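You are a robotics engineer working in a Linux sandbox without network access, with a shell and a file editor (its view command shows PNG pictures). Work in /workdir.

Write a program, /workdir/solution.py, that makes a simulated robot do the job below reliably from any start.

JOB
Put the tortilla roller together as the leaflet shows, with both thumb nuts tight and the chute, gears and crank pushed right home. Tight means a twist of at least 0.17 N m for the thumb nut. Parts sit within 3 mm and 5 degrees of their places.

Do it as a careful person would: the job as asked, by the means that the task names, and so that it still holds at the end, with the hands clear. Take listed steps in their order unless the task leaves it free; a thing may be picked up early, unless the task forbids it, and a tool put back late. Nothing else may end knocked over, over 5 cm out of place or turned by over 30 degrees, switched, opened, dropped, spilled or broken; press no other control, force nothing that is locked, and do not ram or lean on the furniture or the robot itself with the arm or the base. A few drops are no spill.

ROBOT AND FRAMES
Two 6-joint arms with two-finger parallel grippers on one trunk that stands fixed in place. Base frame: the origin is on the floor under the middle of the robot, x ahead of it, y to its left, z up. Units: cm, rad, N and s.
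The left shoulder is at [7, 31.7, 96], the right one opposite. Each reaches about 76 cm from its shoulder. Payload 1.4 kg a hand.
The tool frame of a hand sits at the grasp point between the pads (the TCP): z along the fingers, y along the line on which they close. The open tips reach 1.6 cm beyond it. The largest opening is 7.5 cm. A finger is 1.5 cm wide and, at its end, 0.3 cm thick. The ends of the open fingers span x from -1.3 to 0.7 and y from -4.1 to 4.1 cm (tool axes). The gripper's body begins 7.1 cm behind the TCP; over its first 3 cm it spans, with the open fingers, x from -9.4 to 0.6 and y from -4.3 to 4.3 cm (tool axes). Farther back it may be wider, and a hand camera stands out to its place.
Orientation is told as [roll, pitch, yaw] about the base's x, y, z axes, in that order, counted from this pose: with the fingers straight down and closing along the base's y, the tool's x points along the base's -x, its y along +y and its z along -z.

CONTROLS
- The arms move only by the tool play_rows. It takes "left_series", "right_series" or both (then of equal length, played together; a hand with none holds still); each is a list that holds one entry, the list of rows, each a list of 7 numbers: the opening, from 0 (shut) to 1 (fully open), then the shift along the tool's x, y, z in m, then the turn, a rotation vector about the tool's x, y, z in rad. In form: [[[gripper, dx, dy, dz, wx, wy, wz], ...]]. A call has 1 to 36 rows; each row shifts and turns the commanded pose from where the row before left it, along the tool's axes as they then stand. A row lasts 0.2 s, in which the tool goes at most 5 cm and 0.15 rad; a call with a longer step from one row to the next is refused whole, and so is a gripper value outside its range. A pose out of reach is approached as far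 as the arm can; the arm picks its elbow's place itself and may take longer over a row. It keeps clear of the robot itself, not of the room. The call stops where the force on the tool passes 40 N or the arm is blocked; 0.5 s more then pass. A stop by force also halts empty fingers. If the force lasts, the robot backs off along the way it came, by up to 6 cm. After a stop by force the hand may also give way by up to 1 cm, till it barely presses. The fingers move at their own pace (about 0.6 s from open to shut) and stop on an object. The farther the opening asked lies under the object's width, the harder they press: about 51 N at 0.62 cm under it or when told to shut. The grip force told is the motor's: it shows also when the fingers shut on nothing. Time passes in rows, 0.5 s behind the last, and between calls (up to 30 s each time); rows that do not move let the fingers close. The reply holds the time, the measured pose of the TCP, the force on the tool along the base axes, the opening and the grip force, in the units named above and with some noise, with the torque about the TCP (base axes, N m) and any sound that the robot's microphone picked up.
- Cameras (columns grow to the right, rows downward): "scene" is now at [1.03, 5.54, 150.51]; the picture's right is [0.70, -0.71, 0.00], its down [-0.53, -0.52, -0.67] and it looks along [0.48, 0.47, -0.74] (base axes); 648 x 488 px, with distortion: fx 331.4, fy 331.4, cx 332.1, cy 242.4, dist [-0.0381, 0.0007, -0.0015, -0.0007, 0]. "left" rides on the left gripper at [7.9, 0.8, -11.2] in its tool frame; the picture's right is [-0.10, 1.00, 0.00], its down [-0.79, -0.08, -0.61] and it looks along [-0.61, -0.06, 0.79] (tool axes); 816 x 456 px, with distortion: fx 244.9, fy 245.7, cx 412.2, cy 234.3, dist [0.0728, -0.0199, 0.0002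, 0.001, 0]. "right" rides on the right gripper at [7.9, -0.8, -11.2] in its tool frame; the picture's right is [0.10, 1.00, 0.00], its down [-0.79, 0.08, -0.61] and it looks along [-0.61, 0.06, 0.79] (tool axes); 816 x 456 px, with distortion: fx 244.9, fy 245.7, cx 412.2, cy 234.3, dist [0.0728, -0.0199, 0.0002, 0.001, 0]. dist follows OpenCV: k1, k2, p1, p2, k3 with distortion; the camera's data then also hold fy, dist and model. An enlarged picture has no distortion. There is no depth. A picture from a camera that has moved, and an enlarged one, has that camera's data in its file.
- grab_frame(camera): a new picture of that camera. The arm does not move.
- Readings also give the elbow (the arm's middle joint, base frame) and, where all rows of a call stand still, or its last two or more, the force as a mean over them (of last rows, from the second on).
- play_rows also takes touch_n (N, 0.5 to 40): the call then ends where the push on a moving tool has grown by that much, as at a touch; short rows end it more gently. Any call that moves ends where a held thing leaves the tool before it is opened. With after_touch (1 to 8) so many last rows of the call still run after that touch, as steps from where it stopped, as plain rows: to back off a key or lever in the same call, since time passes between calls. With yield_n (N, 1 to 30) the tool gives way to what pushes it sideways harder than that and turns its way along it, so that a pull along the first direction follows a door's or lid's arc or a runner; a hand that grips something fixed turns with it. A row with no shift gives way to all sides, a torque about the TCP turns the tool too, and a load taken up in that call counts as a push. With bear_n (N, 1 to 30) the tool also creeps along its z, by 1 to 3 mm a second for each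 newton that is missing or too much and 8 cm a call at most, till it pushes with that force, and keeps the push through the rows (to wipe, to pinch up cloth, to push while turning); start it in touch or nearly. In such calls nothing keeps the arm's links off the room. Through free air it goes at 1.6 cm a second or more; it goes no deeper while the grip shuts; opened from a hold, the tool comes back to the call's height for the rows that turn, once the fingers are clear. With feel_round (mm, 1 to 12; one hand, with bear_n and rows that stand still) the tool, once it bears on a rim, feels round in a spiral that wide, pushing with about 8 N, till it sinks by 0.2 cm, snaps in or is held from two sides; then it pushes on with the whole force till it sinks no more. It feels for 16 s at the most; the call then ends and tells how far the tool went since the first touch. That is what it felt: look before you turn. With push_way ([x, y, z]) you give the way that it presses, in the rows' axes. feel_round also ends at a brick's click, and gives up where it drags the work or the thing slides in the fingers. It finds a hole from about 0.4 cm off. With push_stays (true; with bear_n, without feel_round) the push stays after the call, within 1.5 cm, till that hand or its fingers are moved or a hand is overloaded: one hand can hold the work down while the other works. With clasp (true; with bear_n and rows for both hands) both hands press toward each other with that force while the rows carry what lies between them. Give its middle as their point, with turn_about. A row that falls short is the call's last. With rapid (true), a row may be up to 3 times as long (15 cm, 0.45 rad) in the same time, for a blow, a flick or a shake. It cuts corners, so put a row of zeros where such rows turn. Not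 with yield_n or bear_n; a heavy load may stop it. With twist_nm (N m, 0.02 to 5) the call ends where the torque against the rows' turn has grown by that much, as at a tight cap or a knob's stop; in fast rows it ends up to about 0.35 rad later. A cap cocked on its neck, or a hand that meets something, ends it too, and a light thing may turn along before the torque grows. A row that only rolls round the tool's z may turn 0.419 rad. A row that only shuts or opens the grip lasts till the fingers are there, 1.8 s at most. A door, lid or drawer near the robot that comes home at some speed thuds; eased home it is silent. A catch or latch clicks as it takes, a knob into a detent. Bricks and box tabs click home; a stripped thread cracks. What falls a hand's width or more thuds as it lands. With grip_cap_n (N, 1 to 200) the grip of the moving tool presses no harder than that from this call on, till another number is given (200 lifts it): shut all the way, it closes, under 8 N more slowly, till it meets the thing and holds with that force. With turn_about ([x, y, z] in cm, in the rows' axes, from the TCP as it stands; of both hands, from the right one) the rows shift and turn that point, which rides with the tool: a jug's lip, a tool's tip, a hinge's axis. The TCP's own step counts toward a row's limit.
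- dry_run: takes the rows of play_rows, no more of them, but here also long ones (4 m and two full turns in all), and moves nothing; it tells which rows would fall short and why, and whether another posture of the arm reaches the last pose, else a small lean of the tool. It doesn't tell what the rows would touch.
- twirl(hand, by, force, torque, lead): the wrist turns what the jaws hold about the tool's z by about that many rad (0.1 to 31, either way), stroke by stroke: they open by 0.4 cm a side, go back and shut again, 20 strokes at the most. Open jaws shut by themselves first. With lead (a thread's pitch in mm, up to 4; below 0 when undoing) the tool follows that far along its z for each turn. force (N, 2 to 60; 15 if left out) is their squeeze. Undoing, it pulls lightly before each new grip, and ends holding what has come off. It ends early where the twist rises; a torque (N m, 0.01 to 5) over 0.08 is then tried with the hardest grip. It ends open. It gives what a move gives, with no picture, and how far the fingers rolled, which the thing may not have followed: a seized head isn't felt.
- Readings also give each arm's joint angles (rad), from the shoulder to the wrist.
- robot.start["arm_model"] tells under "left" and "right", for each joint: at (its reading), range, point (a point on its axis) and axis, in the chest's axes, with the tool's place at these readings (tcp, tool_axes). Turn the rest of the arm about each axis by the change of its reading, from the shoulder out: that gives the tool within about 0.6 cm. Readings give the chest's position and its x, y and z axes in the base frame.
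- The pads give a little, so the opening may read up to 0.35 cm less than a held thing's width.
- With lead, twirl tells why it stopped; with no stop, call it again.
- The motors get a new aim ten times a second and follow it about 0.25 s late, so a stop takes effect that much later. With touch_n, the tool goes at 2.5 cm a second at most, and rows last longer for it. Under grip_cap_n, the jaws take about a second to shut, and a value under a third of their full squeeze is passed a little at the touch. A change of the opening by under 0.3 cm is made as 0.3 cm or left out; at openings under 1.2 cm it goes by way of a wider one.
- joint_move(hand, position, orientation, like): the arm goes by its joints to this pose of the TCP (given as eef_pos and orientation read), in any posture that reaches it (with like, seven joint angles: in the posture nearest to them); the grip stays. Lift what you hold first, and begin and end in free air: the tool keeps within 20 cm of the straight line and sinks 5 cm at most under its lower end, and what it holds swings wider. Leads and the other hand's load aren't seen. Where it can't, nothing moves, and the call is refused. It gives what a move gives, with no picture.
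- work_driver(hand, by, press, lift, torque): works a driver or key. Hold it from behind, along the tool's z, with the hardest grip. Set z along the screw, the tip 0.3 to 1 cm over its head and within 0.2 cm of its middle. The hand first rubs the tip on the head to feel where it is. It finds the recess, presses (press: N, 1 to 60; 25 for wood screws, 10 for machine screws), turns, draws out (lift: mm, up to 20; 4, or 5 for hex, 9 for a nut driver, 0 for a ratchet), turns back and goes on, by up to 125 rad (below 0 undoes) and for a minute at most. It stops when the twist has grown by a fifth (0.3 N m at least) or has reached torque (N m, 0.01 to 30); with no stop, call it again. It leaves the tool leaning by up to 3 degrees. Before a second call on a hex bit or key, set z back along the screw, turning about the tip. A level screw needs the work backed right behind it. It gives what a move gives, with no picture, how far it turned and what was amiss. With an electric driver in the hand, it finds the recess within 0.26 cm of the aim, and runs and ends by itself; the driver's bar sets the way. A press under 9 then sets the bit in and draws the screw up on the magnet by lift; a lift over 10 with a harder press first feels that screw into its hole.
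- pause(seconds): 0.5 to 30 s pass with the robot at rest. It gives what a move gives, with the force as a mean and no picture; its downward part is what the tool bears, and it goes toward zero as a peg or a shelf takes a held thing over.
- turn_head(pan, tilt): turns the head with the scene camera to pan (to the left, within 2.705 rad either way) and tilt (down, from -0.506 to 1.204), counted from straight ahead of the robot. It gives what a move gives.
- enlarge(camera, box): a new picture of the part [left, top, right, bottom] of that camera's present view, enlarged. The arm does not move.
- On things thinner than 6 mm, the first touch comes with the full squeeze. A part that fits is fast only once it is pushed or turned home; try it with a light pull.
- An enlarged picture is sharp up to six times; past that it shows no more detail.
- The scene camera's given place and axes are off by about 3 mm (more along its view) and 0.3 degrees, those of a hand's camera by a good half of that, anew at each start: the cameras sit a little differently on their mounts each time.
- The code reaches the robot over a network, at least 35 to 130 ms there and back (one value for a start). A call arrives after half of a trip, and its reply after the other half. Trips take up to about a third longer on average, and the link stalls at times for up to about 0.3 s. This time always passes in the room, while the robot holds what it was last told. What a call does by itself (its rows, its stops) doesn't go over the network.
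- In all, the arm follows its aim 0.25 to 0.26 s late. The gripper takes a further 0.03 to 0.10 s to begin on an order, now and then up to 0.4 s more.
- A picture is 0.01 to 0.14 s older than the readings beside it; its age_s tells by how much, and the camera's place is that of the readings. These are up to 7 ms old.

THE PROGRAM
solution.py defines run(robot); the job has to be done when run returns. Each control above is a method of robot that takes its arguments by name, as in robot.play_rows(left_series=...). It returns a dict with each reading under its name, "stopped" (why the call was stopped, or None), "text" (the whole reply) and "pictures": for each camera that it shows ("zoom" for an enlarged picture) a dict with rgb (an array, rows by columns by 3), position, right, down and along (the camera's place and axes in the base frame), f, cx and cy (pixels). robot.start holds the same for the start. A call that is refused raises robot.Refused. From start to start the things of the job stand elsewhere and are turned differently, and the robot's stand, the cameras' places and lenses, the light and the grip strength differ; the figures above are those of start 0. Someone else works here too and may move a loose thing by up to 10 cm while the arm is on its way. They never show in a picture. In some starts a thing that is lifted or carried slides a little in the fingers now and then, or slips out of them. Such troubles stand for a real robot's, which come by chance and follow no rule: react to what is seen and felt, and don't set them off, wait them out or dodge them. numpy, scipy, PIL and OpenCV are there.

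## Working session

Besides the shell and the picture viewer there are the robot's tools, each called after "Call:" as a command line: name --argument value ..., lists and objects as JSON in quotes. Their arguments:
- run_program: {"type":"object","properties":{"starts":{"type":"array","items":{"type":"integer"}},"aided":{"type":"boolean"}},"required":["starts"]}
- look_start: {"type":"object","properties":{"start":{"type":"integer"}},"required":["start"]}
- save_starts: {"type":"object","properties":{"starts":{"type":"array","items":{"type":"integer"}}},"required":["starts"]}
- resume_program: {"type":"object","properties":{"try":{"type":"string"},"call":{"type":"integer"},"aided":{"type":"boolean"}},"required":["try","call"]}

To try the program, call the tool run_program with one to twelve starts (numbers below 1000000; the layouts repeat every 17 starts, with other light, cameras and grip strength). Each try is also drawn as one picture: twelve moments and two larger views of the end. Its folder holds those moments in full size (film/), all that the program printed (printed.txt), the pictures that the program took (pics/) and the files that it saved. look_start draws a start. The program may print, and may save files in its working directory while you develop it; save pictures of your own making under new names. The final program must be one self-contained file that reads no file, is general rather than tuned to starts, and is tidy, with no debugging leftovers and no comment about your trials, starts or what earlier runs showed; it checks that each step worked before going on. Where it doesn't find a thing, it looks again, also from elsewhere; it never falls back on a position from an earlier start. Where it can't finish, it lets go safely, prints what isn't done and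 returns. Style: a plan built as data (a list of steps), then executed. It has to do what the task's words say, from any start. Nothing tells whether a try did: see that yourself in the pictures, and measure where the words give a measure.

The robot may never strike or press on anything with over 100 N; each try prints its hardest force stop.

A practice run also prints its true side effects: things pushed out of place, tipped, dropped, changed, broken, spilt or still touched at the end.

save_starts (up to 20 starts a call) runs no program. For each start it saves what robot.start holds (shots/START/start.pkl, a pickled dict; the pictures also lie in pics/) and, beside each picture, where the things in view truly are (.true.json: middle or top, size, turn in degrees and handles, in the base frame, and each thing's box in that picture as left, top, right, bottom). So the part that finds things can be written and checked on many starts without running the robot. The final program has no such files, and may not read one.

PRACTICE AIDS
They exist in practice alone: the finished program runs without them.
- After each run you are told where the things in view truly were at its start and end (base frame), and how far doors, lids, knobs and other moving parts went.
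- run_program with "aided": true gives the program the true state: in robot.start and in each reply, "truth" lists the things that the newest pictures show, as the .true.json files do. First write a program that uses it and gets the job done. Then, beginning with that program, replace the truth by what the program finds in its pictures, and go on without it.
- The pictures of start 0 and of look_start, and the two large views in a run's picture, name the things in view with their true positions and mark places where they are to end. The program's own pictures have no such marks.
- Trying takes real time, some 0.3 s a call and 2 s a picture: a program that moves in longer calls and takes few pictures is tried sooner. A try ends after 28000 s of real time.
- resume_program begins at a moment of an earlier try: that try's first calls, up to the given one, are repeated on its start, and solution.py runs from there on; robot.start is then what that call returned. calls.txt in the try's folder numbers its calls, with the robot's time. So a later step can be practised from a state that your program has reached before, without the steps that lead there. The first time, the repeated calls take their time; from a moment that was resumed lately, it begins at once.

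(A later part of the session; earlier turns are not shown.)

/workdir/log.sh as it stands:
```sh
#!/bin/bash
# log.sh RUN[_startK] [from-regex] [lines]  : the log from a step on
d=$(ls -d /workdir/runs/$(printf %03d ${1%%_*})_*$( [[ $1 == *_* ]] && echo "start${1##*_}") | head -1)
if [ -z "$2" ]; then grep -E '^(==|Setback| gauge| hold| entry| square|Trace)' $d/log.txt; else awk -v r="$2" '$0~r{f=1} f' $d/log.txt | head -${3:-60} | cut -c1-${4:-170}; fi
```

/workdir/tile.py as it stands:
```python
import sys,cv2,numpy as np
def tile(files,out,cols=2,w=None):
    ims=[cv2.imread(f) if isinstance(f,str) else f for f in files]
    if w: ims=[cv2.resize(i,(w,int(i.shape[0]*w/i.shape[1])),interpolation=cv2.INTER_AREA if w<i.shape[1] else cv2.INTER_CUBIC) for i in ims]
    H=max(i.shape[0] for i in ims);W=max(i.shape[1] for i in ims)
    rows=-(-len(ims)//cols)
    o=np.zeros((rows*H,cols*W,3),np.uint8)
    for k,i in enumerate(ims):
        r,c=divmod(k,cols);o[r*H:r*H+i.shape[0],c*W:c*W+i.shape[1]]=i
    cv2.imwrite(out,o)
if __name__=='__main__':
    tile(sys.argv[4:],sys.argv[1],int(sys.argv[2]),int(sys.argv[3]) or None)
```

```bash
cd /workdir; ./log.sh 52_20 'put the crank' 80 175 | grep -v 'fit#' | head -16; ./log.sh 52_20
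```

```text
== put the crank on the forming roller (call 467, t=812, real 0)
   call468 right {} p=[49.29, -17.17, 90.66] f=[1.9, 0.3, 1.2] tq=[-0.02, 0.02, -0.01] o=7.5 g=0.0  
 square 8.9
   call471 right {} p=[49.27, -17.14, 90.65] f=[0.6, -0.2, 0.7] tq=[0.0, 0.02, 0.0] o=2.23 g=0.1  
   call472 right {} p=[52.03, -15.93, 85.21] f=[-4.9, 1.4, 0.8] tq=[-0.02, -0.03, -0.06] o=2.23 g=0.1  
   call474 right {} p=[52.07, -14.09, 84.36] f=[0.7, -0.2, 0.8] tq=[0.02, -0.02, 0.03] o=2.23 g=0.0  
   call475 right {} p=[52.32, -13.18, 83.68] f=[-1.7, 0.0, 0.6] tq=[0.0, 0.0, 0.01] o=2.23 g=0.0  
   call476 right {} p=[52.25, -13.08, 83.62] f=[1.9, -0.8, 0.5] tq=[-0.03, -0.01, 0.04] o=0.81 g=54.2  
  grip 0.81
   call477 right {} p=[52.21, -13.18, 83.51] f=[3.8, 1.3, -0.1] tq=[0.13, 0.11, 0.0] o=0.81 g=54.3  
   call478 right {} p=[52.15, -13.16, 83.5] f=[0.8, -0.2, -0.3] tq=[0.01, 0.03, -0.07] o=2.21 g=0.0  
   call479 right {} p=[51.03, -15.79, 84.55] f=[2.1, 1.2, -1.3] tq=[0.01, -0.01, -0.02] o=2.21 g=0.1  
   call480 right {} p=[47.44, -13.56, 86.73] f=[2.2, -0.1, -0.3] tq=[0.0, -0.04, 0.01] o=7.5 g=0.1  
 square -41.1
 hold crank right cost=5.4 w=2.1 p=[ 33.3 -16.6   2.1] z=[ 0.  0. -1.] y=[-0.25  0.97  0.  ]
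   call483 right {} p=[37.95, -35.34, 79.88] f=[-2.0, 0.3, 0.3] tq=[-0.01, -0.04, 0.04] o=5.2 g=0.2  
== put the crank on the forming roller (call 467, t=812, real 0)
 square 8.9
 square -41.1
 hold crank right cost=5.4 w=2.1 p=[ 33.3 -16.6   2.1] z=[ 0.  0. -1.] y=[-0.25  0.97  0.  ]
 hold crank right cost=5.6 w=2.1 p=[ 33.6 -16.9   2.1] z=[ 0.02  0.   -1.  ] y=[-0.26  0.97 -0.  ]
Setback at "put the crank on the forming roller": the hand met something on its way to the crank.
== put the crank on the forming roller AFTER SETBACK (call 489, t=845, real 31)
 square -40.9
 hold crank right cost=6.5 w=2.1 p=[32.9 -9.9  2. ] z=[-0.17 -0.04 -0.98] y=[-0.26  0.97  0.  ]
 hold crank right cost=6.7 w=2.1 p=[ 33.  -10.2   2.2] z=[-0.16 -0.04 -0.99] y=[-0.26  0.97 -0.  ]
 entry final=True cost=1.8 p=[11.7  1.5 15.1] z=[-0.18  0.75 -0.64] y=[-0.    0.65  0.76]
 gauge right square 0.25
== push the crank home (call 531, t=905, real 109)
 gauge right square 0.13
== set the hopper on the rods (call 543, t=926, real 130)
 hold hopper right cost=1.0 w=0.3 p=[30.6 13.6  7.2] z=[-0.41  0.47 -0.78] y=[-0.19 -0.88 -0.43]
 hold hopper right cost=1.1 w=0.3 p=[30.7 13.7  7.4] z=[-0.41  0.47 -0.78] y=[-0.19 -0.88 -0.43]
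 entry final=True cost=0.0 p=[ 0.6 -4.9 16.3] z=[-0.5   0.37 -0.78] y=[ 0.   -0.9  -0.43]
 gauge rods 0.12
== end (call 574, t=964, real 177)
```

```bash
cd /workdir; cat dev/opt.json; wc -l src/*.py; cat solution.py; cat mk.sh; cat dev/full.py
```

```text
{"setbacks":2,"verb":1,"cap":2600}
    82 src/a_geometry.py
   173 src/b_shape.py
   214 src/c_models.py
   230 src/d_vision.py
   298 src/e_arm.py
   141 src/f_room.py
   247 src/g_plan.py
   365 src/i_hands.py
   269 src/j_find.py
   433 src/k_steps.py
    96 src/z_main.py
  2548 total
import sys
sys.dont_write_bytecode=True
sys.path.insert(0,'/workdir/dev')
from full import run
#!/bin/bash
# make a stub solution.py that runs dev/$1.py
cat > /workdir/solution.py <<F
import sys
sys.dont_write_bytecode=True
sys.path.insert(0,'/workdir/dev')
from $1 import run
F
"""the whole plan with logs and snapshots"""
from run import *
import json
OPT=json.load(open('/workdir/dev/opt.json'))
_print=print
def P(*a): _print(*a,flush=True)
def snapshot(room,tag):
    link=room.link; robot=link.robot; link.robot=None; room.calls=CALLS[0]
    pics=link.readings.pop('pictures',None)
    for o in (*room.arms,room.head):
        o.lens.slopes,o.lens.paints={}, {}
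    View.__getstate__=_viewstate
    pickle.dump(room,open(f"snap_{link.readings['time']:.1f}.pkl",'wb')); link.robot=robot; del View.__getstate__
    P(f"== {tag} (call {CALLS[0]}, t={link.readings['time']:.0f}, real {time.time()-T0:.0f})")
def _red(self): return (_kind,(self.name,))
def _kind(name): return next(k for k in vars(lib).values() if isinstance(k,Kind) and k.name==name)
Kind.__reduce__=_red
def _viewstate(self):
    d=dict(self.__dict__); d.update(smooth=None,tones=None,rgb=None,slopes={},paints={},blocked_by=[]); return d
def wrap_fn(owner,name,after=None,before=None):
    f=getattr(owner,name)
    def g(*a,**k):
        if before: before(*a,**k)
        r=f(*a,**k)
        if after: after(r,*a,**k)
        return r
    setattr(owner,name,g)
ROOM=[None]
def patch(room):
    for p in room.parts: p.__dict__.setdefault('perched',False)
    for k,v in dict(toppled=set(),missed_at=collections.defaultdict(list),poor_holds=[]).items(): room.__dict__.setdefault(k,v)
    for a in room.arms: a.__dict__.setdefault('eye',np.array([7.9,.8*a.side,-11.2]))
def R(M): return rel(ROOM[0],M)
wrap_fn(lib,'attempt',before=lambda room,step,failed: snapshot(room,step.title+(' AFTER SETBACK' if failed else '')))
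wrap_fn(lib,'gauge',after=lambda r,room,slot: P(f' gauge {slot.name} {r:.2f}'))
wrap_fn(lib,'read_square',after=lambda r,*a: P(f' square {wrap(r,np.pi/2)/DEG:.1f}'))
wrap_fn(lib,'end_match',after=lambda r,*a: P(f'   ends {r:.2f}'))
wrap_fn(lib,'look_for',after=lambda r,room,view,kinds,l: cv2.imwrite(f'map{CALLS[0]}.jpg',draw(view.unbounded(),room.sights(),most=500)) if kinds[0] is NUT else 0)
wrap_fn(lib,'survey',after=lambda r,room: 0)
def _hold(h,pl,arms,near=None):
    if h is None: P(' hold NONE'); return
    T=inverse(pl.room.frame)@pl.part.pose@h.same@h.grip; P(f' hold {pl.kind.name} {h.arm.name} cost={h.cost:.1f} w={h.width:.1f} p={T[:3,3].round(1)} z={T[:3,2].round(2)} y={T[:3,1].round(2)}')
wrap_fn(Planner,'hold',after=_hold)
def _entry(e,pl,c,rest_first=False):
    if e is None: P(' entry NONE'); return
    T=inverse(pl.room.frame)@c.tool_for(e.poses[-1]); P(f' entry final={e.rest is None} cost={e.cost:.1f} p={T[:3,3].round(1)} z={T[:3,2].round(2)} y={T[:3,1].round(2)}')
wrap_fn(Planner,'entry',after=_entry)
wrap_fn(Carry,'measure',after=lambda r,c: P(f'  at {R(c.pose)}',r))
wrap_fn(Carry,'lead',after=lambda r,c,*a: P(f'  led {R(c.pose)} f={c.arm.force}'))
wrap_fn(Carry,'let_go',before=lambda c: P(f'  let go {R(c.pose)}'))
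wrap_fn(Arm,'grip',after=lambda r,a,o,**k: P(f'  grip {a.opening}') if o==0 else 0)
T0=time.time()
_c=Link.call
def capped(self,control,**a):
    if self.readings['time']>OPT.get('cap',1900): raise RuntimeError('time cap')
    return _c(self,control,**a)
Link.call=capped
def run(robot):
    VERB[0]=OPT.get('verb',0)
    if robot.start['time']>0.5:
        k=os.path.basename(os.getcwd()).split('_')[1]
        f=min(sorted(glob.glob(f"/workdir/runs/*_{k}/snap_*.pkl"))[::-1],key=lambda f:abs(float(f.split('_')[-1][:-4])-robot.start['time']))
        room=pickle.load(open(f,'rb')); P('time',robot.start['time'],f)
        room.link.robot=robot; room.link.readings.update(robot.start); CALLS[0]=room.calls; P('resumed from',f)
    else: room=Room(Link(robot))
    ROOM[0]=room
    patch(room)
    if OPT.get('exec'): exec(OPT['exec'])
    if 'until' in OPT: del lib.PLAN[OPT['until']:]
    lib.MOST_SETBACKS=OPT.get('setbacks',4)
    out=sys.stdout; sys.stdout=open('log.txt','w')
    try:
        exec(open('/workdir/dev/'+OPT['test']).read(),dict(globals(),room=room)) if OPT.get('test') else lib.work(room,robot.Refused)
        snapshot(room,'end'); free_the_hands(room)
        photo(room,moved(room.frame,FRAME_BOX*1.5),'end')
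    except Exception: traceback.print_exc(file=sys.stdout)
    P({k:round(v) for k,v in SPENT.items()},'cpu',round(time.process_time()))
    pickle.dump(TIMES,open('times.pkl','wb'))
    sys.stdout.close(); sys.stdout=out
    L=open('log.txt').read().split('\n')
    print(*[l[:200] for l in L if l.startswith(('Setback','Traceback')) or 'rror' in l],*[l for l in L if l.startswith('==')][-1:],f'undone {sum(not is_done(room,s) for s in lib.PLAN)}',sep='\n')
```

```bash
cd /workdir; cat src/z_main.py
```

```text
# ---------------------------------------------------------------- the plan
# A slot gives a part's place in the machine's axes, the way out of it, how far out the part may sit once it is
# let go, the ways in, how to seat the part, and the roller whose square end it goes on.

Slot = collections.namedtuple('Slot', 'name kind place out loose entries seat shaft', defaults=[None])
Step = collections.namedtuple('Step', 'title action slot', defaults=[None])

BASE = Slot('base', CHUTE, (0, -1.1, BASE_TOP), -Y, 6.6, chute_entries, seat_chute)
REAR = Slot('rear', PLAIN, (0, AXLE_Y, AXLE_HEIGHT), Z, 0.4, roller_entries, seat_roller)
FRONT = Slot('front', FORMING, (0, -AXLE_Y, AXLE_HEIGHT), Z, 0.4, roller_entries, seat_roller)
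LEFT_WALL = Slot('left wall', BAR, (-STUD_X, 0, 10.2), Z, 0.4, bar_entries, seat_firmly)
RIGHT_WALL = Slot('right wall', BAR, (STUD_X, 0, 10.2), Z, 0.4, bar_entries, seat_firmly)
LEFT_STUD = Slot('left stud', NUT, (-STUD_X, 0, 12.2), Z, 1.1, nut_entries, seat_nut)
RIGHT_STUD = Slot('right stud', NUT, (STUD_X, 0, 12.2), Z, 1.1, nut_entries, seat_nut)
REAR_SQUARE = Slot('rear square', GEAR, (-9.45, AXLE_Y, AXLE_HEIGHT), -X, 1.7, gear_entries, seat_firmly, REAR)
FRONT_SQUARE = Slot('front square', GEAR, (-9.45, -AXLE_Y, AXLE_HEIGHT), -X, 1.7, gear_entries, seat_firmly, FRONT)
RIGHT_SQUARE = Slot('right square', CRANK, (8.62, -AXLE_Y, AXLE_HEIGHT), X, 1.9, crank_entries, seat_firmly, FRONT)
RODS = Slot('rods', HOPPER, (0, 0, 9.2), Z, 0.3, hopper_entries, seat_firmly)

PLAN = [
    Step('find the frame', locate_frame),
    Step('find the parts', survey),
    Step('learn where the hands truly are', calibrate_arms),
    Step('clear the way for the chute', clear_the_way),
    Step('set the chute on the base', put_in, BASE),
    Step('push the chute home', push_home, BASE),
    Step('lay the plain roller in the rear slots', put_in, REAR),
    Step('lay the forming roller in the front slots', put_in, FRONT),
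    Step('put a bearing bar on the left wall', put_in, LEFT_WALL),
    Step('put a bearing bar on the right wall', put_in, RIGHT_WALL),
    Step('start a thumb nut on the left stud', put_in, LEFT_STUD),
    Step('tighten the left thumb nut', tighten, LEFT_STUD),
    Step('start a thumb nut on the right stud', put_in, RIGHT_STUD),
    Step('tighten the right thumb nut', tighten, RIGHT_STUD),
    Step('put a gear on the plain roller', put_in, REAR_SQUARE),
    Step('push the rear gear home', push_home, REAR_SQUARE),
    Step('put a gear on the forming roller', put_in, FRONT_SQUARE),
    Step('push the front gear home', push_home, FRONT_SQUARE),
    Step('put the crank on the forming roller', put_in, RIGHT_SQUARE),
    Step('push the crank home', push_home, RIGHT_SQUARE),
    Step('set the hopper on the rods', put_in, RODS),
]
MOST_SETBACKS = 4


def free_the_hands(room):
    """Sets down whatever is still held, and parks the arms."""
    carry = room.carry
    if carry is not None and carry.arm.opening > 0.1:
        put_down(carry, Planner(room, carry.part).entry(carry, rest_first=True))
    elif carry is not None:
        carry.abandon()
    park(room)


def is_done(room, step):
    return step.title in room.done and (step.slot is None or room.part_in(step.slot) is not None)


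def attempt(room, step, after_setback):
    if after_setback and room.hands:
        free_the_hands(room)
        survey(room)
    if step.slot is None:
        step.action(room)
    else:
        room.done -= {other.title for other in PLAN[PLAN.index(step):] if other.slot is step.slot}
        step.action(room, step.slot)
    room.done.add(step.title)


def work(room, refused):
    setbacks, failed = collections.Counter(), False
    while step := next((step for step in PLAN if not is_done(room, step)), None):
        try:
            attempt(room, step, failed)
            failed = False
        except (Trouble, refused) as trouble:
            print(f'Setback at "{step.title}": {trouble}.')
            setbacks[step.title] += 1
            failed = True
            if setbacks[step.title] > MOST_SETBACKS:
                return


def run(robot):
    room = Room(Link(robot))
    work(room, robot.Refused)
    try:
        free_the_hands(room)
    except (Trouble, robot.Refused) as trouble:
        print(f'The hands are not clear: {trouble}.')
    undone = [step.title for step in PLAN if not is_done(room, step)]
    print('Not done: ' + '; '.join(undone) + '.' if undone else 'The tortilla roller is put together.')
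```

```bash
cd /workdir; ./log.sh 52_20 'put the crank' 80 175 | grep -v 'fit#' | head -70
```

```text
== put the crank on the forming roller (call 467, t=812, real 0)
   call468 right {} p=[49.29, -17.17, 90.66] f=[1.9, 0.3, 1.2] tq=[-0.02, 0.02, -0.01] o=7.5 g=0.0  
 square 8.9
   call471 right {} p=[49.27, -17.14, 90.65] f=[0.6, -0.2, 0.7] tq=[0.0, 0.02, 0.0] o=2.23 g=0.1  
   call472 right {} p=[52.03, -15.93, 85.21] f=[-4.9, 1.4, 0.8] tq=[-0.02, -0.03, -0.06] o=2.23 g=0.1  
   call474 right {} p=[52.07, -14.09, 84.36] f=[0.7, -0.2, 0.8] tq=[0.02, -0.02, 0.03] o=2.23 g=0.0  
   call475 right {} p=[52.32, -13.18, 83.68] f=[-1.7, 0.0, 0.6] tq=[0.0, 0.0, 0.01] o=2.23 g=0.0  
   call476 right {} p=[52.25, -13.08, 83.62] f=[1.9, -0.8, 0.5] tq=[-0.03, -0.01, 0.04] o=0.81 g=54.2  
  grip 0.81
   call477 right {} p=[52.21, -13.18, 83.51] f=[3.8, 1.3, -0.1] tq=[0.13, 0.11, 0.0] o=0.81 g=54.3  
   call478 right {} p=[52.15, -13.16, 83.5] f=[0.8, -0.2, -0.3] tq=[0.01, 0.03, -0.07] o=2.21 g=0.0  
   call479 right {} p=[51.03, -15.79, 84.55] f=[2.1, 1.2, -1.3] tq=[0.01, -0.01, -0.02] o=2.21 g=0.1  
   call480 right {} p=[47.44, -13.56, 86.73] f=[2.2, -0.1, -0.3] tq=[0.0, -0.04, 0.01] o=7.5 g=0.1  
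 square -41.1
 hold crank right cost=5.4 w=2.1 p=[ 33.3 -16.6   2.1] z=[ 0.  0. -1.] y=[-0.25  0.97  0.  ]
   call483 right {} p=[37.95, -35.34, 79.88] f=[-2.0, 0.3, 0.3] tq=[-0.01, -0.04, 0.04] o=5.2 g=0.2  
 hold crank right cost=5.6 w=2.1 p=[ 33.6 -16.9   2.1] z=[ 0.02  0.   -1.  ] y=[-0.26  0.97 -0.  ]
   call485 right {} p=[37.9, -35.65, 77.86] f=[-0.1, -0.1, 0.7] tq=[0.02, 0.0, -0.01] o=3.4 g=0.1  
   call487 right {'touch_n': 20} p=[37.88, -35.29, 77.18] f=[0.8, -1.1, 4.4] tq=[0.06, -0.07, 0.02] o=3.4 g=0.1 stopped in row 6 (right hand): the force on the tool changed by
   call488 right {} p=[37.72, -35.25, 76.73] f=[-3.2, -6.2, 27.6] tq=[0.2, -0.48, -0.15] o=3.36 g=0.1  
   call489 right {} p=[38.18, -35.33, 78.92] f=[-0.3, 0.4, -1.1] tq=[0.02, -0.02, 0.0] o=3.4 g=0.1  
Setback at "put the crank on the forming roller": the hand met something on its way to the crank.
== put the crank on the forming roller AFTER SETBACK (call 489, t=845, real 31)
   call490 right {} p=[18.94, -38.53, 102.21] f=[-1.2, 0.8, -1.7] tq=[0.01, -0.06, -0.02] o=3.4 g=0.1  
   call491 left {} p=[19.71, 30.37, 104.85] f=[-0.5, -1.4, 2.1] tq=[0.0, 0.02, 0.04] o=1.38 g=0.0  
   call499 left {} p=[21.83, 30.34, 102.41] f=[-0.9, -1.1, -1.2] tq=[-0.03, 0.01, 0.04] o=1.38 g=0.1  
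   call500 right {} p=[49.11, -17.2, 90.67] f=[-2.1, 0.1, 0.0] tq=[-0.04, 0.03, -0.05] o=7.47 g=0.1  
 square -40.9
 hold crank right cost=6.5 w=2.1 p=[32.9 -9.9  2. ] z=[-0.17 -0.04 -0.98] y=[-0.26  0.97  0.  ]
   call503 right {} p=[45.2, -35.59, 79.59] f=[-4.9, 1.5, 2.1] tq=[-0.03, -0.02, 0.06] o=5.17 g=0.0  
 hold crank right cost=6.7 w=2.1 p=[ 33.  -10.2   2.2] z=[-0.16 -0.04 -0.99] y=[-0.26  0.97 -0.  ]
   call505 right {} p=[44.56, -35.23, 77.84] f=[0.3, 0.0, 0.0] tq=[0.02, 0.0, -0.03] o=3.38 g=0.1  
   call507 right {'touch_n': 20} p=[44.59, -34.75, 75.95] f=[-0.7, 0.1, 1.4] tq=[0.02, -0.01, 0.04] o=3.38 g=0.0  
   call508 right {} p=[44.58, -34.72, 75.9] f=[-0.1, -0.5, 1.5] tq=[-0.01, -0.01, 0.04] o=2.07 g=54.0  
  grip 2.07
   call509 right {} p=[44.62, -34.79, 77.25] f=[0.1, -0.1, -2.3] tq=[0.04, -0.02, -0.04] o=2.07 g=54.5  
 entry final=True cost=1.8 p=[11.7  1.5 15.1] z=[-0.18  0.75 -0.64] y=[-0.    0.65  0.76]
   call511 right {} p=[56.08, -17.46, 88.87] f=[1.3, 0.1, 0.6] tq=[-0.01, 0.07, 0.0] o=2.07 g=53.7  
  at [12.58 -2.49  9.45] [138.9   0.2   0. ] True
   call513 right {} p=[56.48, -17.19, 89.21] f=[-2.1, -1.2, 0.0] tq=[-0.03, -0.04, 0.01] o=2.07 g=54.2  
  at [12.33 -2.05  9.76] [139.4   0.5  -0.1] True
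   call515 right {} p=[56.35, -17.33, 88.9] f=[-0.6, -0.7, -0.8] tq=[0.01, -0.03, 0.0] o=2.07 g=53.8  
   call517 right {} p=[56.34, -17.32, 88.89] f=[0.5, 0.6, -0.1] tq=[-0.02, -0.02, 0.06] o=2.07 g=53.7  
  grip 2.07
  at [12.44 -2.19  9.41] [139.   -0.1   0.1] True
   call519 right {} p=[56.41, -16.1, 88.94] f=[-2.1, -0.7, 0.2] tq=[-0.03, 0.0, 0.06] o=2.07 g=54.5  
```

```bash
cd /workdir; cat src/i_hands.py
```

```text
# ---------------------------------------------------------------- handling parts

FRAME_BOX = corners((-9, -8, 3), (9, 8, 14))
FIT_FLOOR = np.diag(np.array([0.012] * 3 + [0.0006] * 3) ** 2)
# Where to offer a part, time after time: along the line in which its place is least sure, across that, and how twisted.
OFFERS = [(0, 0, 0), (0.16, 0, 0), (-0.16, 0, 0), (0.08, 0.14, 0.08), (0.08, -0.14, -0.08), (0.3, 0, 0), (0, 0, -0.08), (0, 0, 0.08),
          (-0.08, 0.14, 0), (-0.08, -0.14, 0), (0.24, 0.14, 0), (0.24, -0.14, 0), (-0.3, 0, 0)]


def travel(room, arm, end, pace=3.5):
    """Takes the arm round everything to these joint angles, with the part that it holds."""
    carry = room.carry if room.carry and room.carry.arm is arm else None
    load = carry and moved(carry.held, carry.part.kind.skin)
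    way = route(arm, arm.angles, end, max(arm.opening, arm.asked), room.obstacles(arm, [carry and carry.part]), load)
    if way is None:
        raise Trouble(f'the {arm.name} arm finds no free way')
    stopped = arm.follow(way, pace)
    if stopped:
        raise Trouble(f'the {arm.name} arm was stopped: {stopped}')


def park(room, but=None):
    for arm in room.arms:
        if arm is not but and norm(arm.angles - arm.home) > 0.1:
            travel(room, arm, arm.home)


def go_to(room, arm, tool):
    park(room, arm)
    travel(room, arm, angles_for(arm.side, tool))


def sight(room, arm, points=None, without=(), more=()):
    """Looks at the frame, and so learns where the hand truly is. Returns the view, or None if the frame isn't made out."""
    view = arm.look(moved(room.frame, FRAME_BOX) if points is None else points)
    view.blocked_by += room.sights(without) + list(more)
    pivot = moved(room.frame, (0, 0, 8))
    fit = Fit(FRAME, room.frame, [view], 1.5 * arm.doubt(pivot), pivot=pivot, most=1200)
    if fit.match < 0.5 or fit.count < 120:
        return None
    arm.learn(room.frame @ inverse(fit.pose) @ arm.pose, fit.spread + FIT_FLOOR, pivot)
    view.pose, view.blocked_by = arm.pose @ arm.mount, [(hand_shape(arm.opening), arm.pose)]
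    return view


def close_up(room, arm, points, without):
    view = arm.look(points)
    view.blocked_by += room.sights([room.board, *without]) + [(FRAME, room.frame)]
    return view


def tools_at(point, azimuths, leans, rolls, contact):
    """Tool poses that put the contact (tool axes) on the point, leaning from straight down toward each azimuth."""
    turns = np.array([(azimuth, -lean, roll) for azimuth in azimuths for lean in leans for roll in rolls])
    tools = np.tile(np.eye(4), (len(turns), 1, 1))
    tools[:, :3, :3] = Rotation.from_euler('ZYZ', turns).as_matrix() @ DOWNWARD
    tools[:, :3, 3] = point - tools[:, :3, :3] @ contact
    return tools


def effort(arm, angles):
    return np.linalg.norm((angles - arm.angles) * JOINT_LEVERS, axis=1) / 60 + 0.1 / arm.slack(angles)


def calibrate(room, arm):
    """Shows the frame to the hand's camera in a few unlike postures; tells whether it was made out in enough of them."""
    arm.check_mount()
    tried, seen = [], 0
    for _ in range(8):
        options = viewpoints(room, arm, moved(room.frame, (0, 0, 7)), (28, 34) if seen else (32, 40), 4 if seen else 6)[0]
        if not len(options) or seen == 4:
            break
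        price = effort(arm, options)
        for angles in tried:
            price += 4 * np.exp(-np.linalg.norm((options - angles) * [2, 2, 2, 1.5, 1.5, 0.8], axis=1))
        travel(room, arm, options[np.argmin(price)])
        tried.append(arm.angles)
        seen += sight(room, arm) is not None
    return seen >= 3


def calibrate_arms(room):
    for arm in room.arms:
        park(room, arm)
        if arm not in room.hands and calibrate(room, arm):
            room.hands.append(arm)
    if not room.hands:
        raise Trouble('neither hand makes out the frame')


def look_from(room, target, price_of, distances=(18, 22), arms=None):
    """Takes a hand's camera to where it sees the target freely, from a direction with a low price. Returns the arm."""
    obstacles, offers = room.obstacles(None), []
    for arm in arms or room.hands:
        angles, eyes = viewpoints(room, arm, target, distances, 2.5)
        if len(angles):
            ways = (eyes - target) / np.linalg.norm(eyes - target, axis=1, keepdims=True)
            gaps = obstacles.distance(target + ways[:, None] * np.arange(3, 16.0)[:, None], 1.0).min(1)
            prices = effort(arm, angles) + price_of(ways) + 5 * (1 - np.maximum(gaps, 0))
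            offers.append((prices.min(), arm, angles[prices.argmin()]))
    if not offers:
        raise Trouble('no hand can look there')
    _, arm, angles = min(offers, key=lambda offer: offer[0])
    park(room, arm)
    arm.asked = WIDEST
    travel(room, arm, angles)
    return arm


def best_of(fits):
    return max(fits, key=lambda fit: fit.match)


def phases(kind):
    """The turns from which to fit a part with teeth or ridges."""
    pitch = {GEAR: TOOTH, NUT: RIDGE}.get(kind)
    return [turn(kind.axle, share * pitch) for share in (0, -1 / 3, 1 / 3)] if pitch else [np.eye(4)]


def fit_lying(kind, pose, view, shifts, yaw, most=700, tilt=0.005):
    """Fits a part that lies on something. A gear is fitted by its patch of colour first, then by its teeth."""
    def doubt(shifts, yaw):
        free = leeway(pose, shifts, (tilt, tilt, yaw))
        return free if kind.axle is None else np.column_stack([free, np.append(np.zeros(3), pose[:3, :3] @ kind.axle * 0.05)])

    if kind is GEAR and shifts[0] > 0.2:
        patches = view.stencil('gold', 0.7 * view.focal[0] / moved(inverse(view.pose), pose[:3, 3])[2])
        pose = Fit(GEAR_BLANK, pose, [patches], leeway(pose, shifts, (tilt, tilt, yaw)), most=280).pose
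        shifts, yaw = np.minimum(shifts, 0.15), min(yaw, 0.05)
    return best_of(Fit(kind.shape, pose @ phase, [view], doubt(shifts, yaw), most=most) for phase in phases(kind))


def end_match(kind, pose, view):
    """How well the two tips of a roller show where they would be with it lying this way round."""
    lengthwise, scores = unit(np.subtract(*view.project(moved(pose, (X, -X))))), []
    for spin in np.arange(12) * np.pi / 24:
        outline = Outline(kind.shape, pose @ turn(X, spin), view, 2500)
        x = outline.points[:, 0]
        tips = ((x < kind.shape.low[0] + 0.15) | (x > kind.shape.high[0] - 0.15)) & (np.abs(outline.across @ lengthwise) > 0.6)
        scores.append(outline.support()[tips].sum() / (tips.sum() + 3) if tips.any() else 0)
    return np.mean(np.sort(scores)[-4:])


def right_way_round(kind, pose, view, trust=1.0):
    """The roller's pose, turned end for end if its tips speak against it; the more it is trusted, the plainer they must."""
    other = turn(Z, np.pi, pose[:3, 3]) @ pose
    return other if end_match(kind, other, view) > (1 + 2 * trust) * end_match(kind, pose, view) + 0.15 * trust else pose


def refit(room, arm, part, shifts=(0.5, 0.5, 0.35), yaw=0.06):
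    """Looks at a lying part from the hand and corrects its pose. Returns the view."""
    kind, view = part.kind, close_up(room, arm, part.corners(1.0 + shifts[0]), [part])
    fit = fit_lying(kind, part.pose, view, shifts, yaw)
    if fit.match < 0.65 or fit.weakest < 0.45:
        around = (fit_lying(kind, shift(*M[:3, 0]) @ part.pose, view, (0.5, 0.5, 0.2), 0.08) for M in spins(Z, 6))
        wider = best_of([fit_lying(kind, part.pose, view, (1.2, 1.2, 0.3), 0.15), *around])
        fit = wider if wider.match > fit.match + 0.05 else fit
    if fit.match < (0.7 if shifts[0] > 0.2 else 0.5) and kind in room.toppled and not part.perched:
        spot = shift(*part.centre[:2], room.ground(part.centre))
        other = best_of(fit_lying(kind, spot @ pose, view, (0.8, 0.8, 0.15), 0.1, 280) for pose in lying(kind, kind.rests))
        fit = other if other.match > max(0.6, fit.match + 0.07) else fit
    if fit.match < 0.6:
        leaning = best_of(fit_lying(kind, turn(M[:3, 0], 0.17, part.centre) @ part.pose, view, (0.6, 0.6, 0.3), 0.08, tilt=0.06) for M in spins(Z, 8))
        fit = leaning if leaning.match > max(0.55, fit.match + 0.12) else fit
    if fit.match < 0.5 or fit.weakest < 0.3 or fit.count < 60:
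        part.perched = False
        room.toppled.add(kind)
        room.missed_at[kind].append(part.centre)
        raise Trouble(f'the {kind.name} is not where it was')
    part.pose = fit.pose
    return view


class Carry:
    """A part in a hand; `held` is its pose in the tool's axes."""

    def __init__(self, room, part, hold):
        self.room, self.part, self.arm, self.width = room, part, hold.arm, hold.width
        self.held, self.match = inverse(hold.grip), 0.7

    @property
    def pose(self):
        return self.arm.pose @ self.held

    def tool_for(self, pose):
        return pose @ inverse(self.held)

    def gripping(self):
        return max(self.width - 0.6, 0.1) < self.arm.opening < self.width + 0.5

    def block(self, view):
        view.blocked_by = view.blocked_by[:1] + self.room.sights([self.part, self.room.board]) + [(FRAME, self.room.frame)]
        return view

    def made_out(self):
        """Looks closely at how the part lies in the hand, and tells whether it is found there, or else is out of sight."""
        kind, tool, best = self.part.kind, self.arm.pose, None
        self.part.pose = self.pose
        view = self.block(self.arm.look(self.part.corners(1.0)))
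        for scale in (1, 3, 8):
            doubt = leeway(tool, np.array([0.15, 0.04, 0.15]) * scale, np.array([0.015, 0.04, 0.015]) * scale, tool)
            fit = Fit(kind.shape, self.pose, [view], doubt, pivot=moved(tool, (0, 0, 1)))
            if best is None or fit.match + fit.weakest > best.match + best.weakest + 0.08:
                best = fit
            if best.match > self.match - 0.07 and best.weakest > 0.45:
                break
            if best.count < 40:
                return True
        if best.match < 0.45 or best.weakest < 0.25:
            return False
        self.held, self.part.pose, self.match = inverse(tool) @ best.pose, best.pose, best.match
        return True

    def inspect(self):
        if not (self.gripping() and self.made_out()):
            raise Trouble(f'the {self.part.kind.name} has slipped')

    def has_slid(self, view):
        """Whether a wider view shows the part elsewhere in the hand than it was."""
        tool = self.arm.pose
        doubt = np.hstack([leeway(tool, (0.1, 0.1, 0.01), 0, view.pose)[:, :3], leeway(tool, 0, (0.01, 0.03, 0.01), tool)[:, 3:]])
        fit = Fit(self.part.kind.shape, self.pose, [self.block(view)], doubt)
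        change = doubt @ fit.state
        return fit.match < self.match - 0.1 or norm(change[:3]) > 0.06 or norm(change[3:]) * self.part.kind.size > 0.15

    def bring(self, pose):
        travel(self.room, self.arm, angles_for(self.arm.side, self.tool_for(pose)), 2.5)

    def watch(self):
        """Looks at the part with the scene camera, and so learns where the hand is."""
        view = self.room.scene(self.part.corners(1.0), [self.part])
        view.blocked_by.append((FRAME, self.room.frame))
        pivot = self.part.centre
        fit = Fit(self.part.kind.shape, self.pose, [view], 2 * self.arm.doubt(pivot), pivot=pivot)
        if fit.match < 0.55 or fit.count < 120:
            return False
        self.arm.learn(self.tool_for(fit.pose), fit.spread + 9 * FIT_FLOOR, pivot)
        return True

    def measure(self):
        """Finds the part's pose from what the cameras see of it and of the frame."""
        self.part.pose = self.pose
        points = np.vstack([self.part.corners(0.5), moved(self.room.frame, FRAME_BOX)])
        view = sight(self.room, self.arm, points, [self.part], [(self.part.kind.shape, self.pose)])
        if view is None or not self.gripping() or self.has_slid(view):
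            self.inspect()
        known = (self.part.kind.size > 12 and self.watch()) or view is not None
        self.part.pose = self.pose
        return known

    def align(self, pose, within):
        for _ in range(3):
            known = self.measure()
            miss = gap(self.pose, pose)
            if known and norm(miss[:3]) < within and norm(miss[3:]) * max(self.part.kind.size, 6) < 3 * within:
                return
            self.arm.glide(self.tool_for(pose))

    def offer(self, near, inside, unsure=None):
        """Offers the part to its opening, each time a little elsewhere, till it has gone in. Tells whether it has."""
        way = unit((inside - near)[:3, 3])
        sideways = unit(np.cross(way, (self.arm.pose @ self.arm.mount - self.pose)[:3, 3] if unsure is None else unsure))
        across = np.array([np.cross(sideways, way), sideways])
        for *offset, twist in OFFERS:
            aside = nudge(np.append(offset @ across, way * twist * (self.part.kind in (GEAR, CRANK))), near[:3, 3])
            self.arm.play([self.tool_for(shift(*-way * back) @ aside @ near) for back in (0.5, 0.5, 0.25, 0.05)])
            self.measure()
            self.arm.play([self.tool_for(aside @ between(near, inside, share)) for share in (0, 0.05, 0.15, 0.3, 0.5, 0.75, 1)])
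            self.measure()
            miss = gap(inside, self.pose)
            if miss[:3] @ way > -0.33 and norm(across @ miss[:3]) < 0.5 and norm(across @ miss[3:]) < 0.12:
                return True
            self.arm.glide(shift(*-way * (0.4 + norm((inside - near)[:3, 3]))) @ self.arm.pose)
        return False

    def lead(self, pose, touch=10):
        """Takes the part slowly to the pose, unless it meets something."""
        self.arm.glide(self.tool_for(pose), 0.4, touch_n=touch)

    def short_of(self, pose, way):
        return float((pose[:3, 3] - self.pose[:3, 3]) @ way)

    def let_go(self):
        self.part.pose, self.room.carry = self.pose, None
        self.arm.grip(self.width + LET_GO)
        self.arm.glide(self.arm.pose @ shift(z=-3), 0.6)

    def abandon(self):
        """Lets go without knowing how the part comes to rest."""
        self.let_go()
        self.room.toppled.add(self.part.kind)


def hover(room, planner):
    """Takes a hand over the lying part and makes sure of its place. Returns the hold to take."""
    part = planner.part
    for tries in range(4):
        hold, believed = part.pose is not None and planner.hold(room.hands), part.pose
        if not hold:
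            break
        arm, tool = hold.arm, believed @ hold.same @ hold.grip @ shift(*HOVER * hold.side)
        wide = min(hold.width + 3, WIDEST)
        arm.asked = wide if clearance(arm, angles_for(arm.side, tool), wide, room.obstacles(None)) > 0.7 else hold.width + REACH_IN
        go_to(room, arm, tool)
        if norm(part.centre - room.frame[:3, 3]) < 22:
            sight(room, arm)
        view = refit(room, arm, part)
        if not tries and room.ground(part.centre) > TABLE and norm(gap(believed, part.pose)[:2]) > 1.6:
            survey(room)
            continue
        if part.kind in ROLLERS:
            part.pose = right_way_round(part.kind, part.pose, view)
        hold = planner.hold([arm], arm.pose)
        if hold is not None and norm(gap(tool, part.pose @ hold.same @ hold.grip @ shift(*HOVER * hold.side)) * [1, 1, 1, 5, 5, 5]) < 2.5:
            return hold
    raise Trouble(f'no hand can take the {part.kind.name}')


def pinch(room, part, hold):
    """Goes down from where the hand hovers, and shuts it on the part."""
    arm, grip = hold.arm, hold.same @ hold.grip
    arm.asked = hold.width + REACH_IN
    arm.glide(part.pose @ grip @ shift(*2 * hold.side))
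    refit(room, arm, part, (0.15, 0.15, 0.15), 0.02)
    tool = part.pose @ grip
    room.poor_holds.append(tool)
    touched = arm.play([tool @ shift(*far * hold.side) for far in (1.8, 1.6, 1.2, 0.7, 0.25, 0)], touch_n=20)
    if arm.home_in(tool, 0.12, 1) or touched and norm(gap(arm.pose, tool)[:3]) > 0.3:
        arm.glide(tool @ shift(*HOVER * hold.side))
        raise Trouble(f'the hand met something on its way to the {part.kind.name}')
    arm.grip(0)
    room.carry = Carry(room, part, hold)


def lift(carry):
    """Lifts the part a little, and puts it back if it doesn't lie in the hand as it should."""
    arm, part, start = carry.arm, carry.part, carry.arm.pose
    arm.glide(shift(z=3.5 if part.perched else 1.5) @ start, 0.5)
    if not (carry.gripping() and carry.made_out()):
        arm.glide(start, 0.5, touch_n=15)
        carry.abandon()
        raise Trouble(f'the {part.kind.name} is not held well')
    part.perched = False
    carry.room.missed_at[part.kind].clear()
    carry.room.poor_holds.pop()


def drag(carry, poses):
    """Draws the part through these poses and leaves it there."""
    tools = [carry.tool_for(pose) for pose in poses]
    carry.arm.play([step for a, b in zip([carry.arm.pose, *tools], tools) for step in carry.arm.line(a, b, 0.7)])
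    carry.abandon()


def put_down(carry, entry):
    """Sets the part on the table. Tells whether it is sure to lie as planned."""
    pose, planned = entry.poses[-1], carry.tool_for(entry.poses[-1])
    carry.bring(entry.poses[0])
    sure = carry.made_out() and np.allclose(entry.rest, pose) and norm(gap(planned, carry.tool_for(pose))[3:]) < 0.12
    carry.arm.glide(carry.tool_for(pose) if sure else planned, 0.4, touch_n=12)
    carry.let_go() if sure else carry.abandon()
    carry.part.pose = entry.rest
    return sure
```

```bash
cd /workdir; ./log.sh 52_20 'put the crank' 120 220 | sed -n '14,34p'; ls runs/052_start20/fits | head -20; cat fits.sh
```

```text
   call474 right {} p=[52.07, -14.09, 84.36] f=[0.7, -0.2, 0.8] tq=[0.02, -0.02, 0.03] o=2.23 g=0.0  
   call475 right {} p=[52.32, -13.18, 83.68] f=[-1.7, 0.0, 0.6] tq=[0.0, 0.0, 0.01] o=2.23 g=0.0  
   call476 right {} p=[52.25, -13.08, 83.62] f=[1.9, -0.8, 0.5] tq=[-0.03, -0.01, 0.04] o=0.81 g=54.2  
  grip 0.81
   call477 right {} p=[52.21, -13.18, 83.51] f=[3.8, 1.3, -0.1] tq=[0.13, 0.11, 0.0] o=0.81 g=54.3  
   call478 right {} p=[52.15, -13.16, 83.5] f=[0.8, -0.2, -0.3] tq=[0.01, 0.03, -0.07] o=2.21 g=0.0  
   call479 right {} p=[51.03, -15.79, 84.55] f=[2.1, 1.2, -1.3] tq=[0.01, -0.01, -0.02] o=2.21 g=0.1  
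   call480 right {} p=[47.44, -13.56, 86.73] f=[2.2, -0.1, -0.3] tq=[0.0, -0.04, 0.01] o=7.5 g=0.1  
   fit#9 frame m=0.76 w=0.71 n=505 d=[-0.12  0.24 -0.09] [0.1 0.3 0.5] 0.2s
   fit#10 other m=0.28 w=0.24 n=428 d=[-0.02  0.23  0.02] [ -0.4 -29.6   0.6] 0.1s
   fit#11 other m=0.62 w=0.57 n=462 d=[-0.05 -0.21  0.02] [-0.  26.   0.2] 0.1s
   fit#12 other m=0.57 w=0.36 n=454 d=[-0.14 -0.04  0.1 ] [ 0.5 11.8  0.4] 0.1s
   fit#13 other m=0.57 w=0.37 n=454 d=[-0.14 -0.04  0.1 ] [ 0.6 -3.2  0.3] 0.1s
   fit#14 other m=0.62 w=0.57 n=462 d=[-0.05 -0.21  0.02] [  0.1 -18.9   0.2] 0.1s
   fit#15 other m=0.43 w=0.32 n=448 d=[-0.22 -0.19  0.18] [  0.3 -29.8  -0.1] 0.1s
 square -41.1
 hold crank right cost=5.4 w=2.1 p=[ 33.3 -16.6   2.1] z=[ 0.  0. -1.] y=[-0.25  0.97  0.  ]
   call483 right {} p=[37.95, -35.34, 79.88] f=[-2.0, 0.3, 0.3] tq=[-0.01, -0.04, 0.04] o=5.2 g=0.2  
   fit#16 crank m=0.80 w=0.77 n=478 d=[-0.22 -0.32  0.03] [-0.9 -0.2  0.4] 0.3s
 hold crank right cost=5.6 w=2.1 p=[ 33.6 -16.9   2.1] z=[ 0.02  0.   -1.  ] y=[-0.26  0.97 -0.  ]
   call485 right {} p=[37.9, -35.65, 77.86] f=[-0.1, -0.1, 0.7] tq=[0.02, 0.0, -0.01] o=3.4 g=0.1  
001.jpg
002.jpg
003.jpg
004.jpg
005.jpg
006.jpg
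007.jpg
008.jpg
009.jpg
010.jpg
011.jpg
012.jpg
013.jpg
014.jpg
015.jpg
016.jpg
017.jpg
018.jpg
019.jpg
020.jpg
#!/bin/bash
# fits.sh RUN[_K] cols width idx...
d=$(ls -d /workdir/runs/$(printf %03d $((10#${1%%_*})))_*$( [[ $1 == *_* ]] && echo "start${1##*_}") | head -1); c=$2; w=$3; shift 3; f=""
for i in "$@"; do if [[ $i =~ ^[0-9]+$ ]]; then f="$f $d/fits/$(printf %03d $i).jpg"; else f="$f $d/$i"; fi; done
python /workdir/tile.py /workdir/pics/v.png $c $w $f
```

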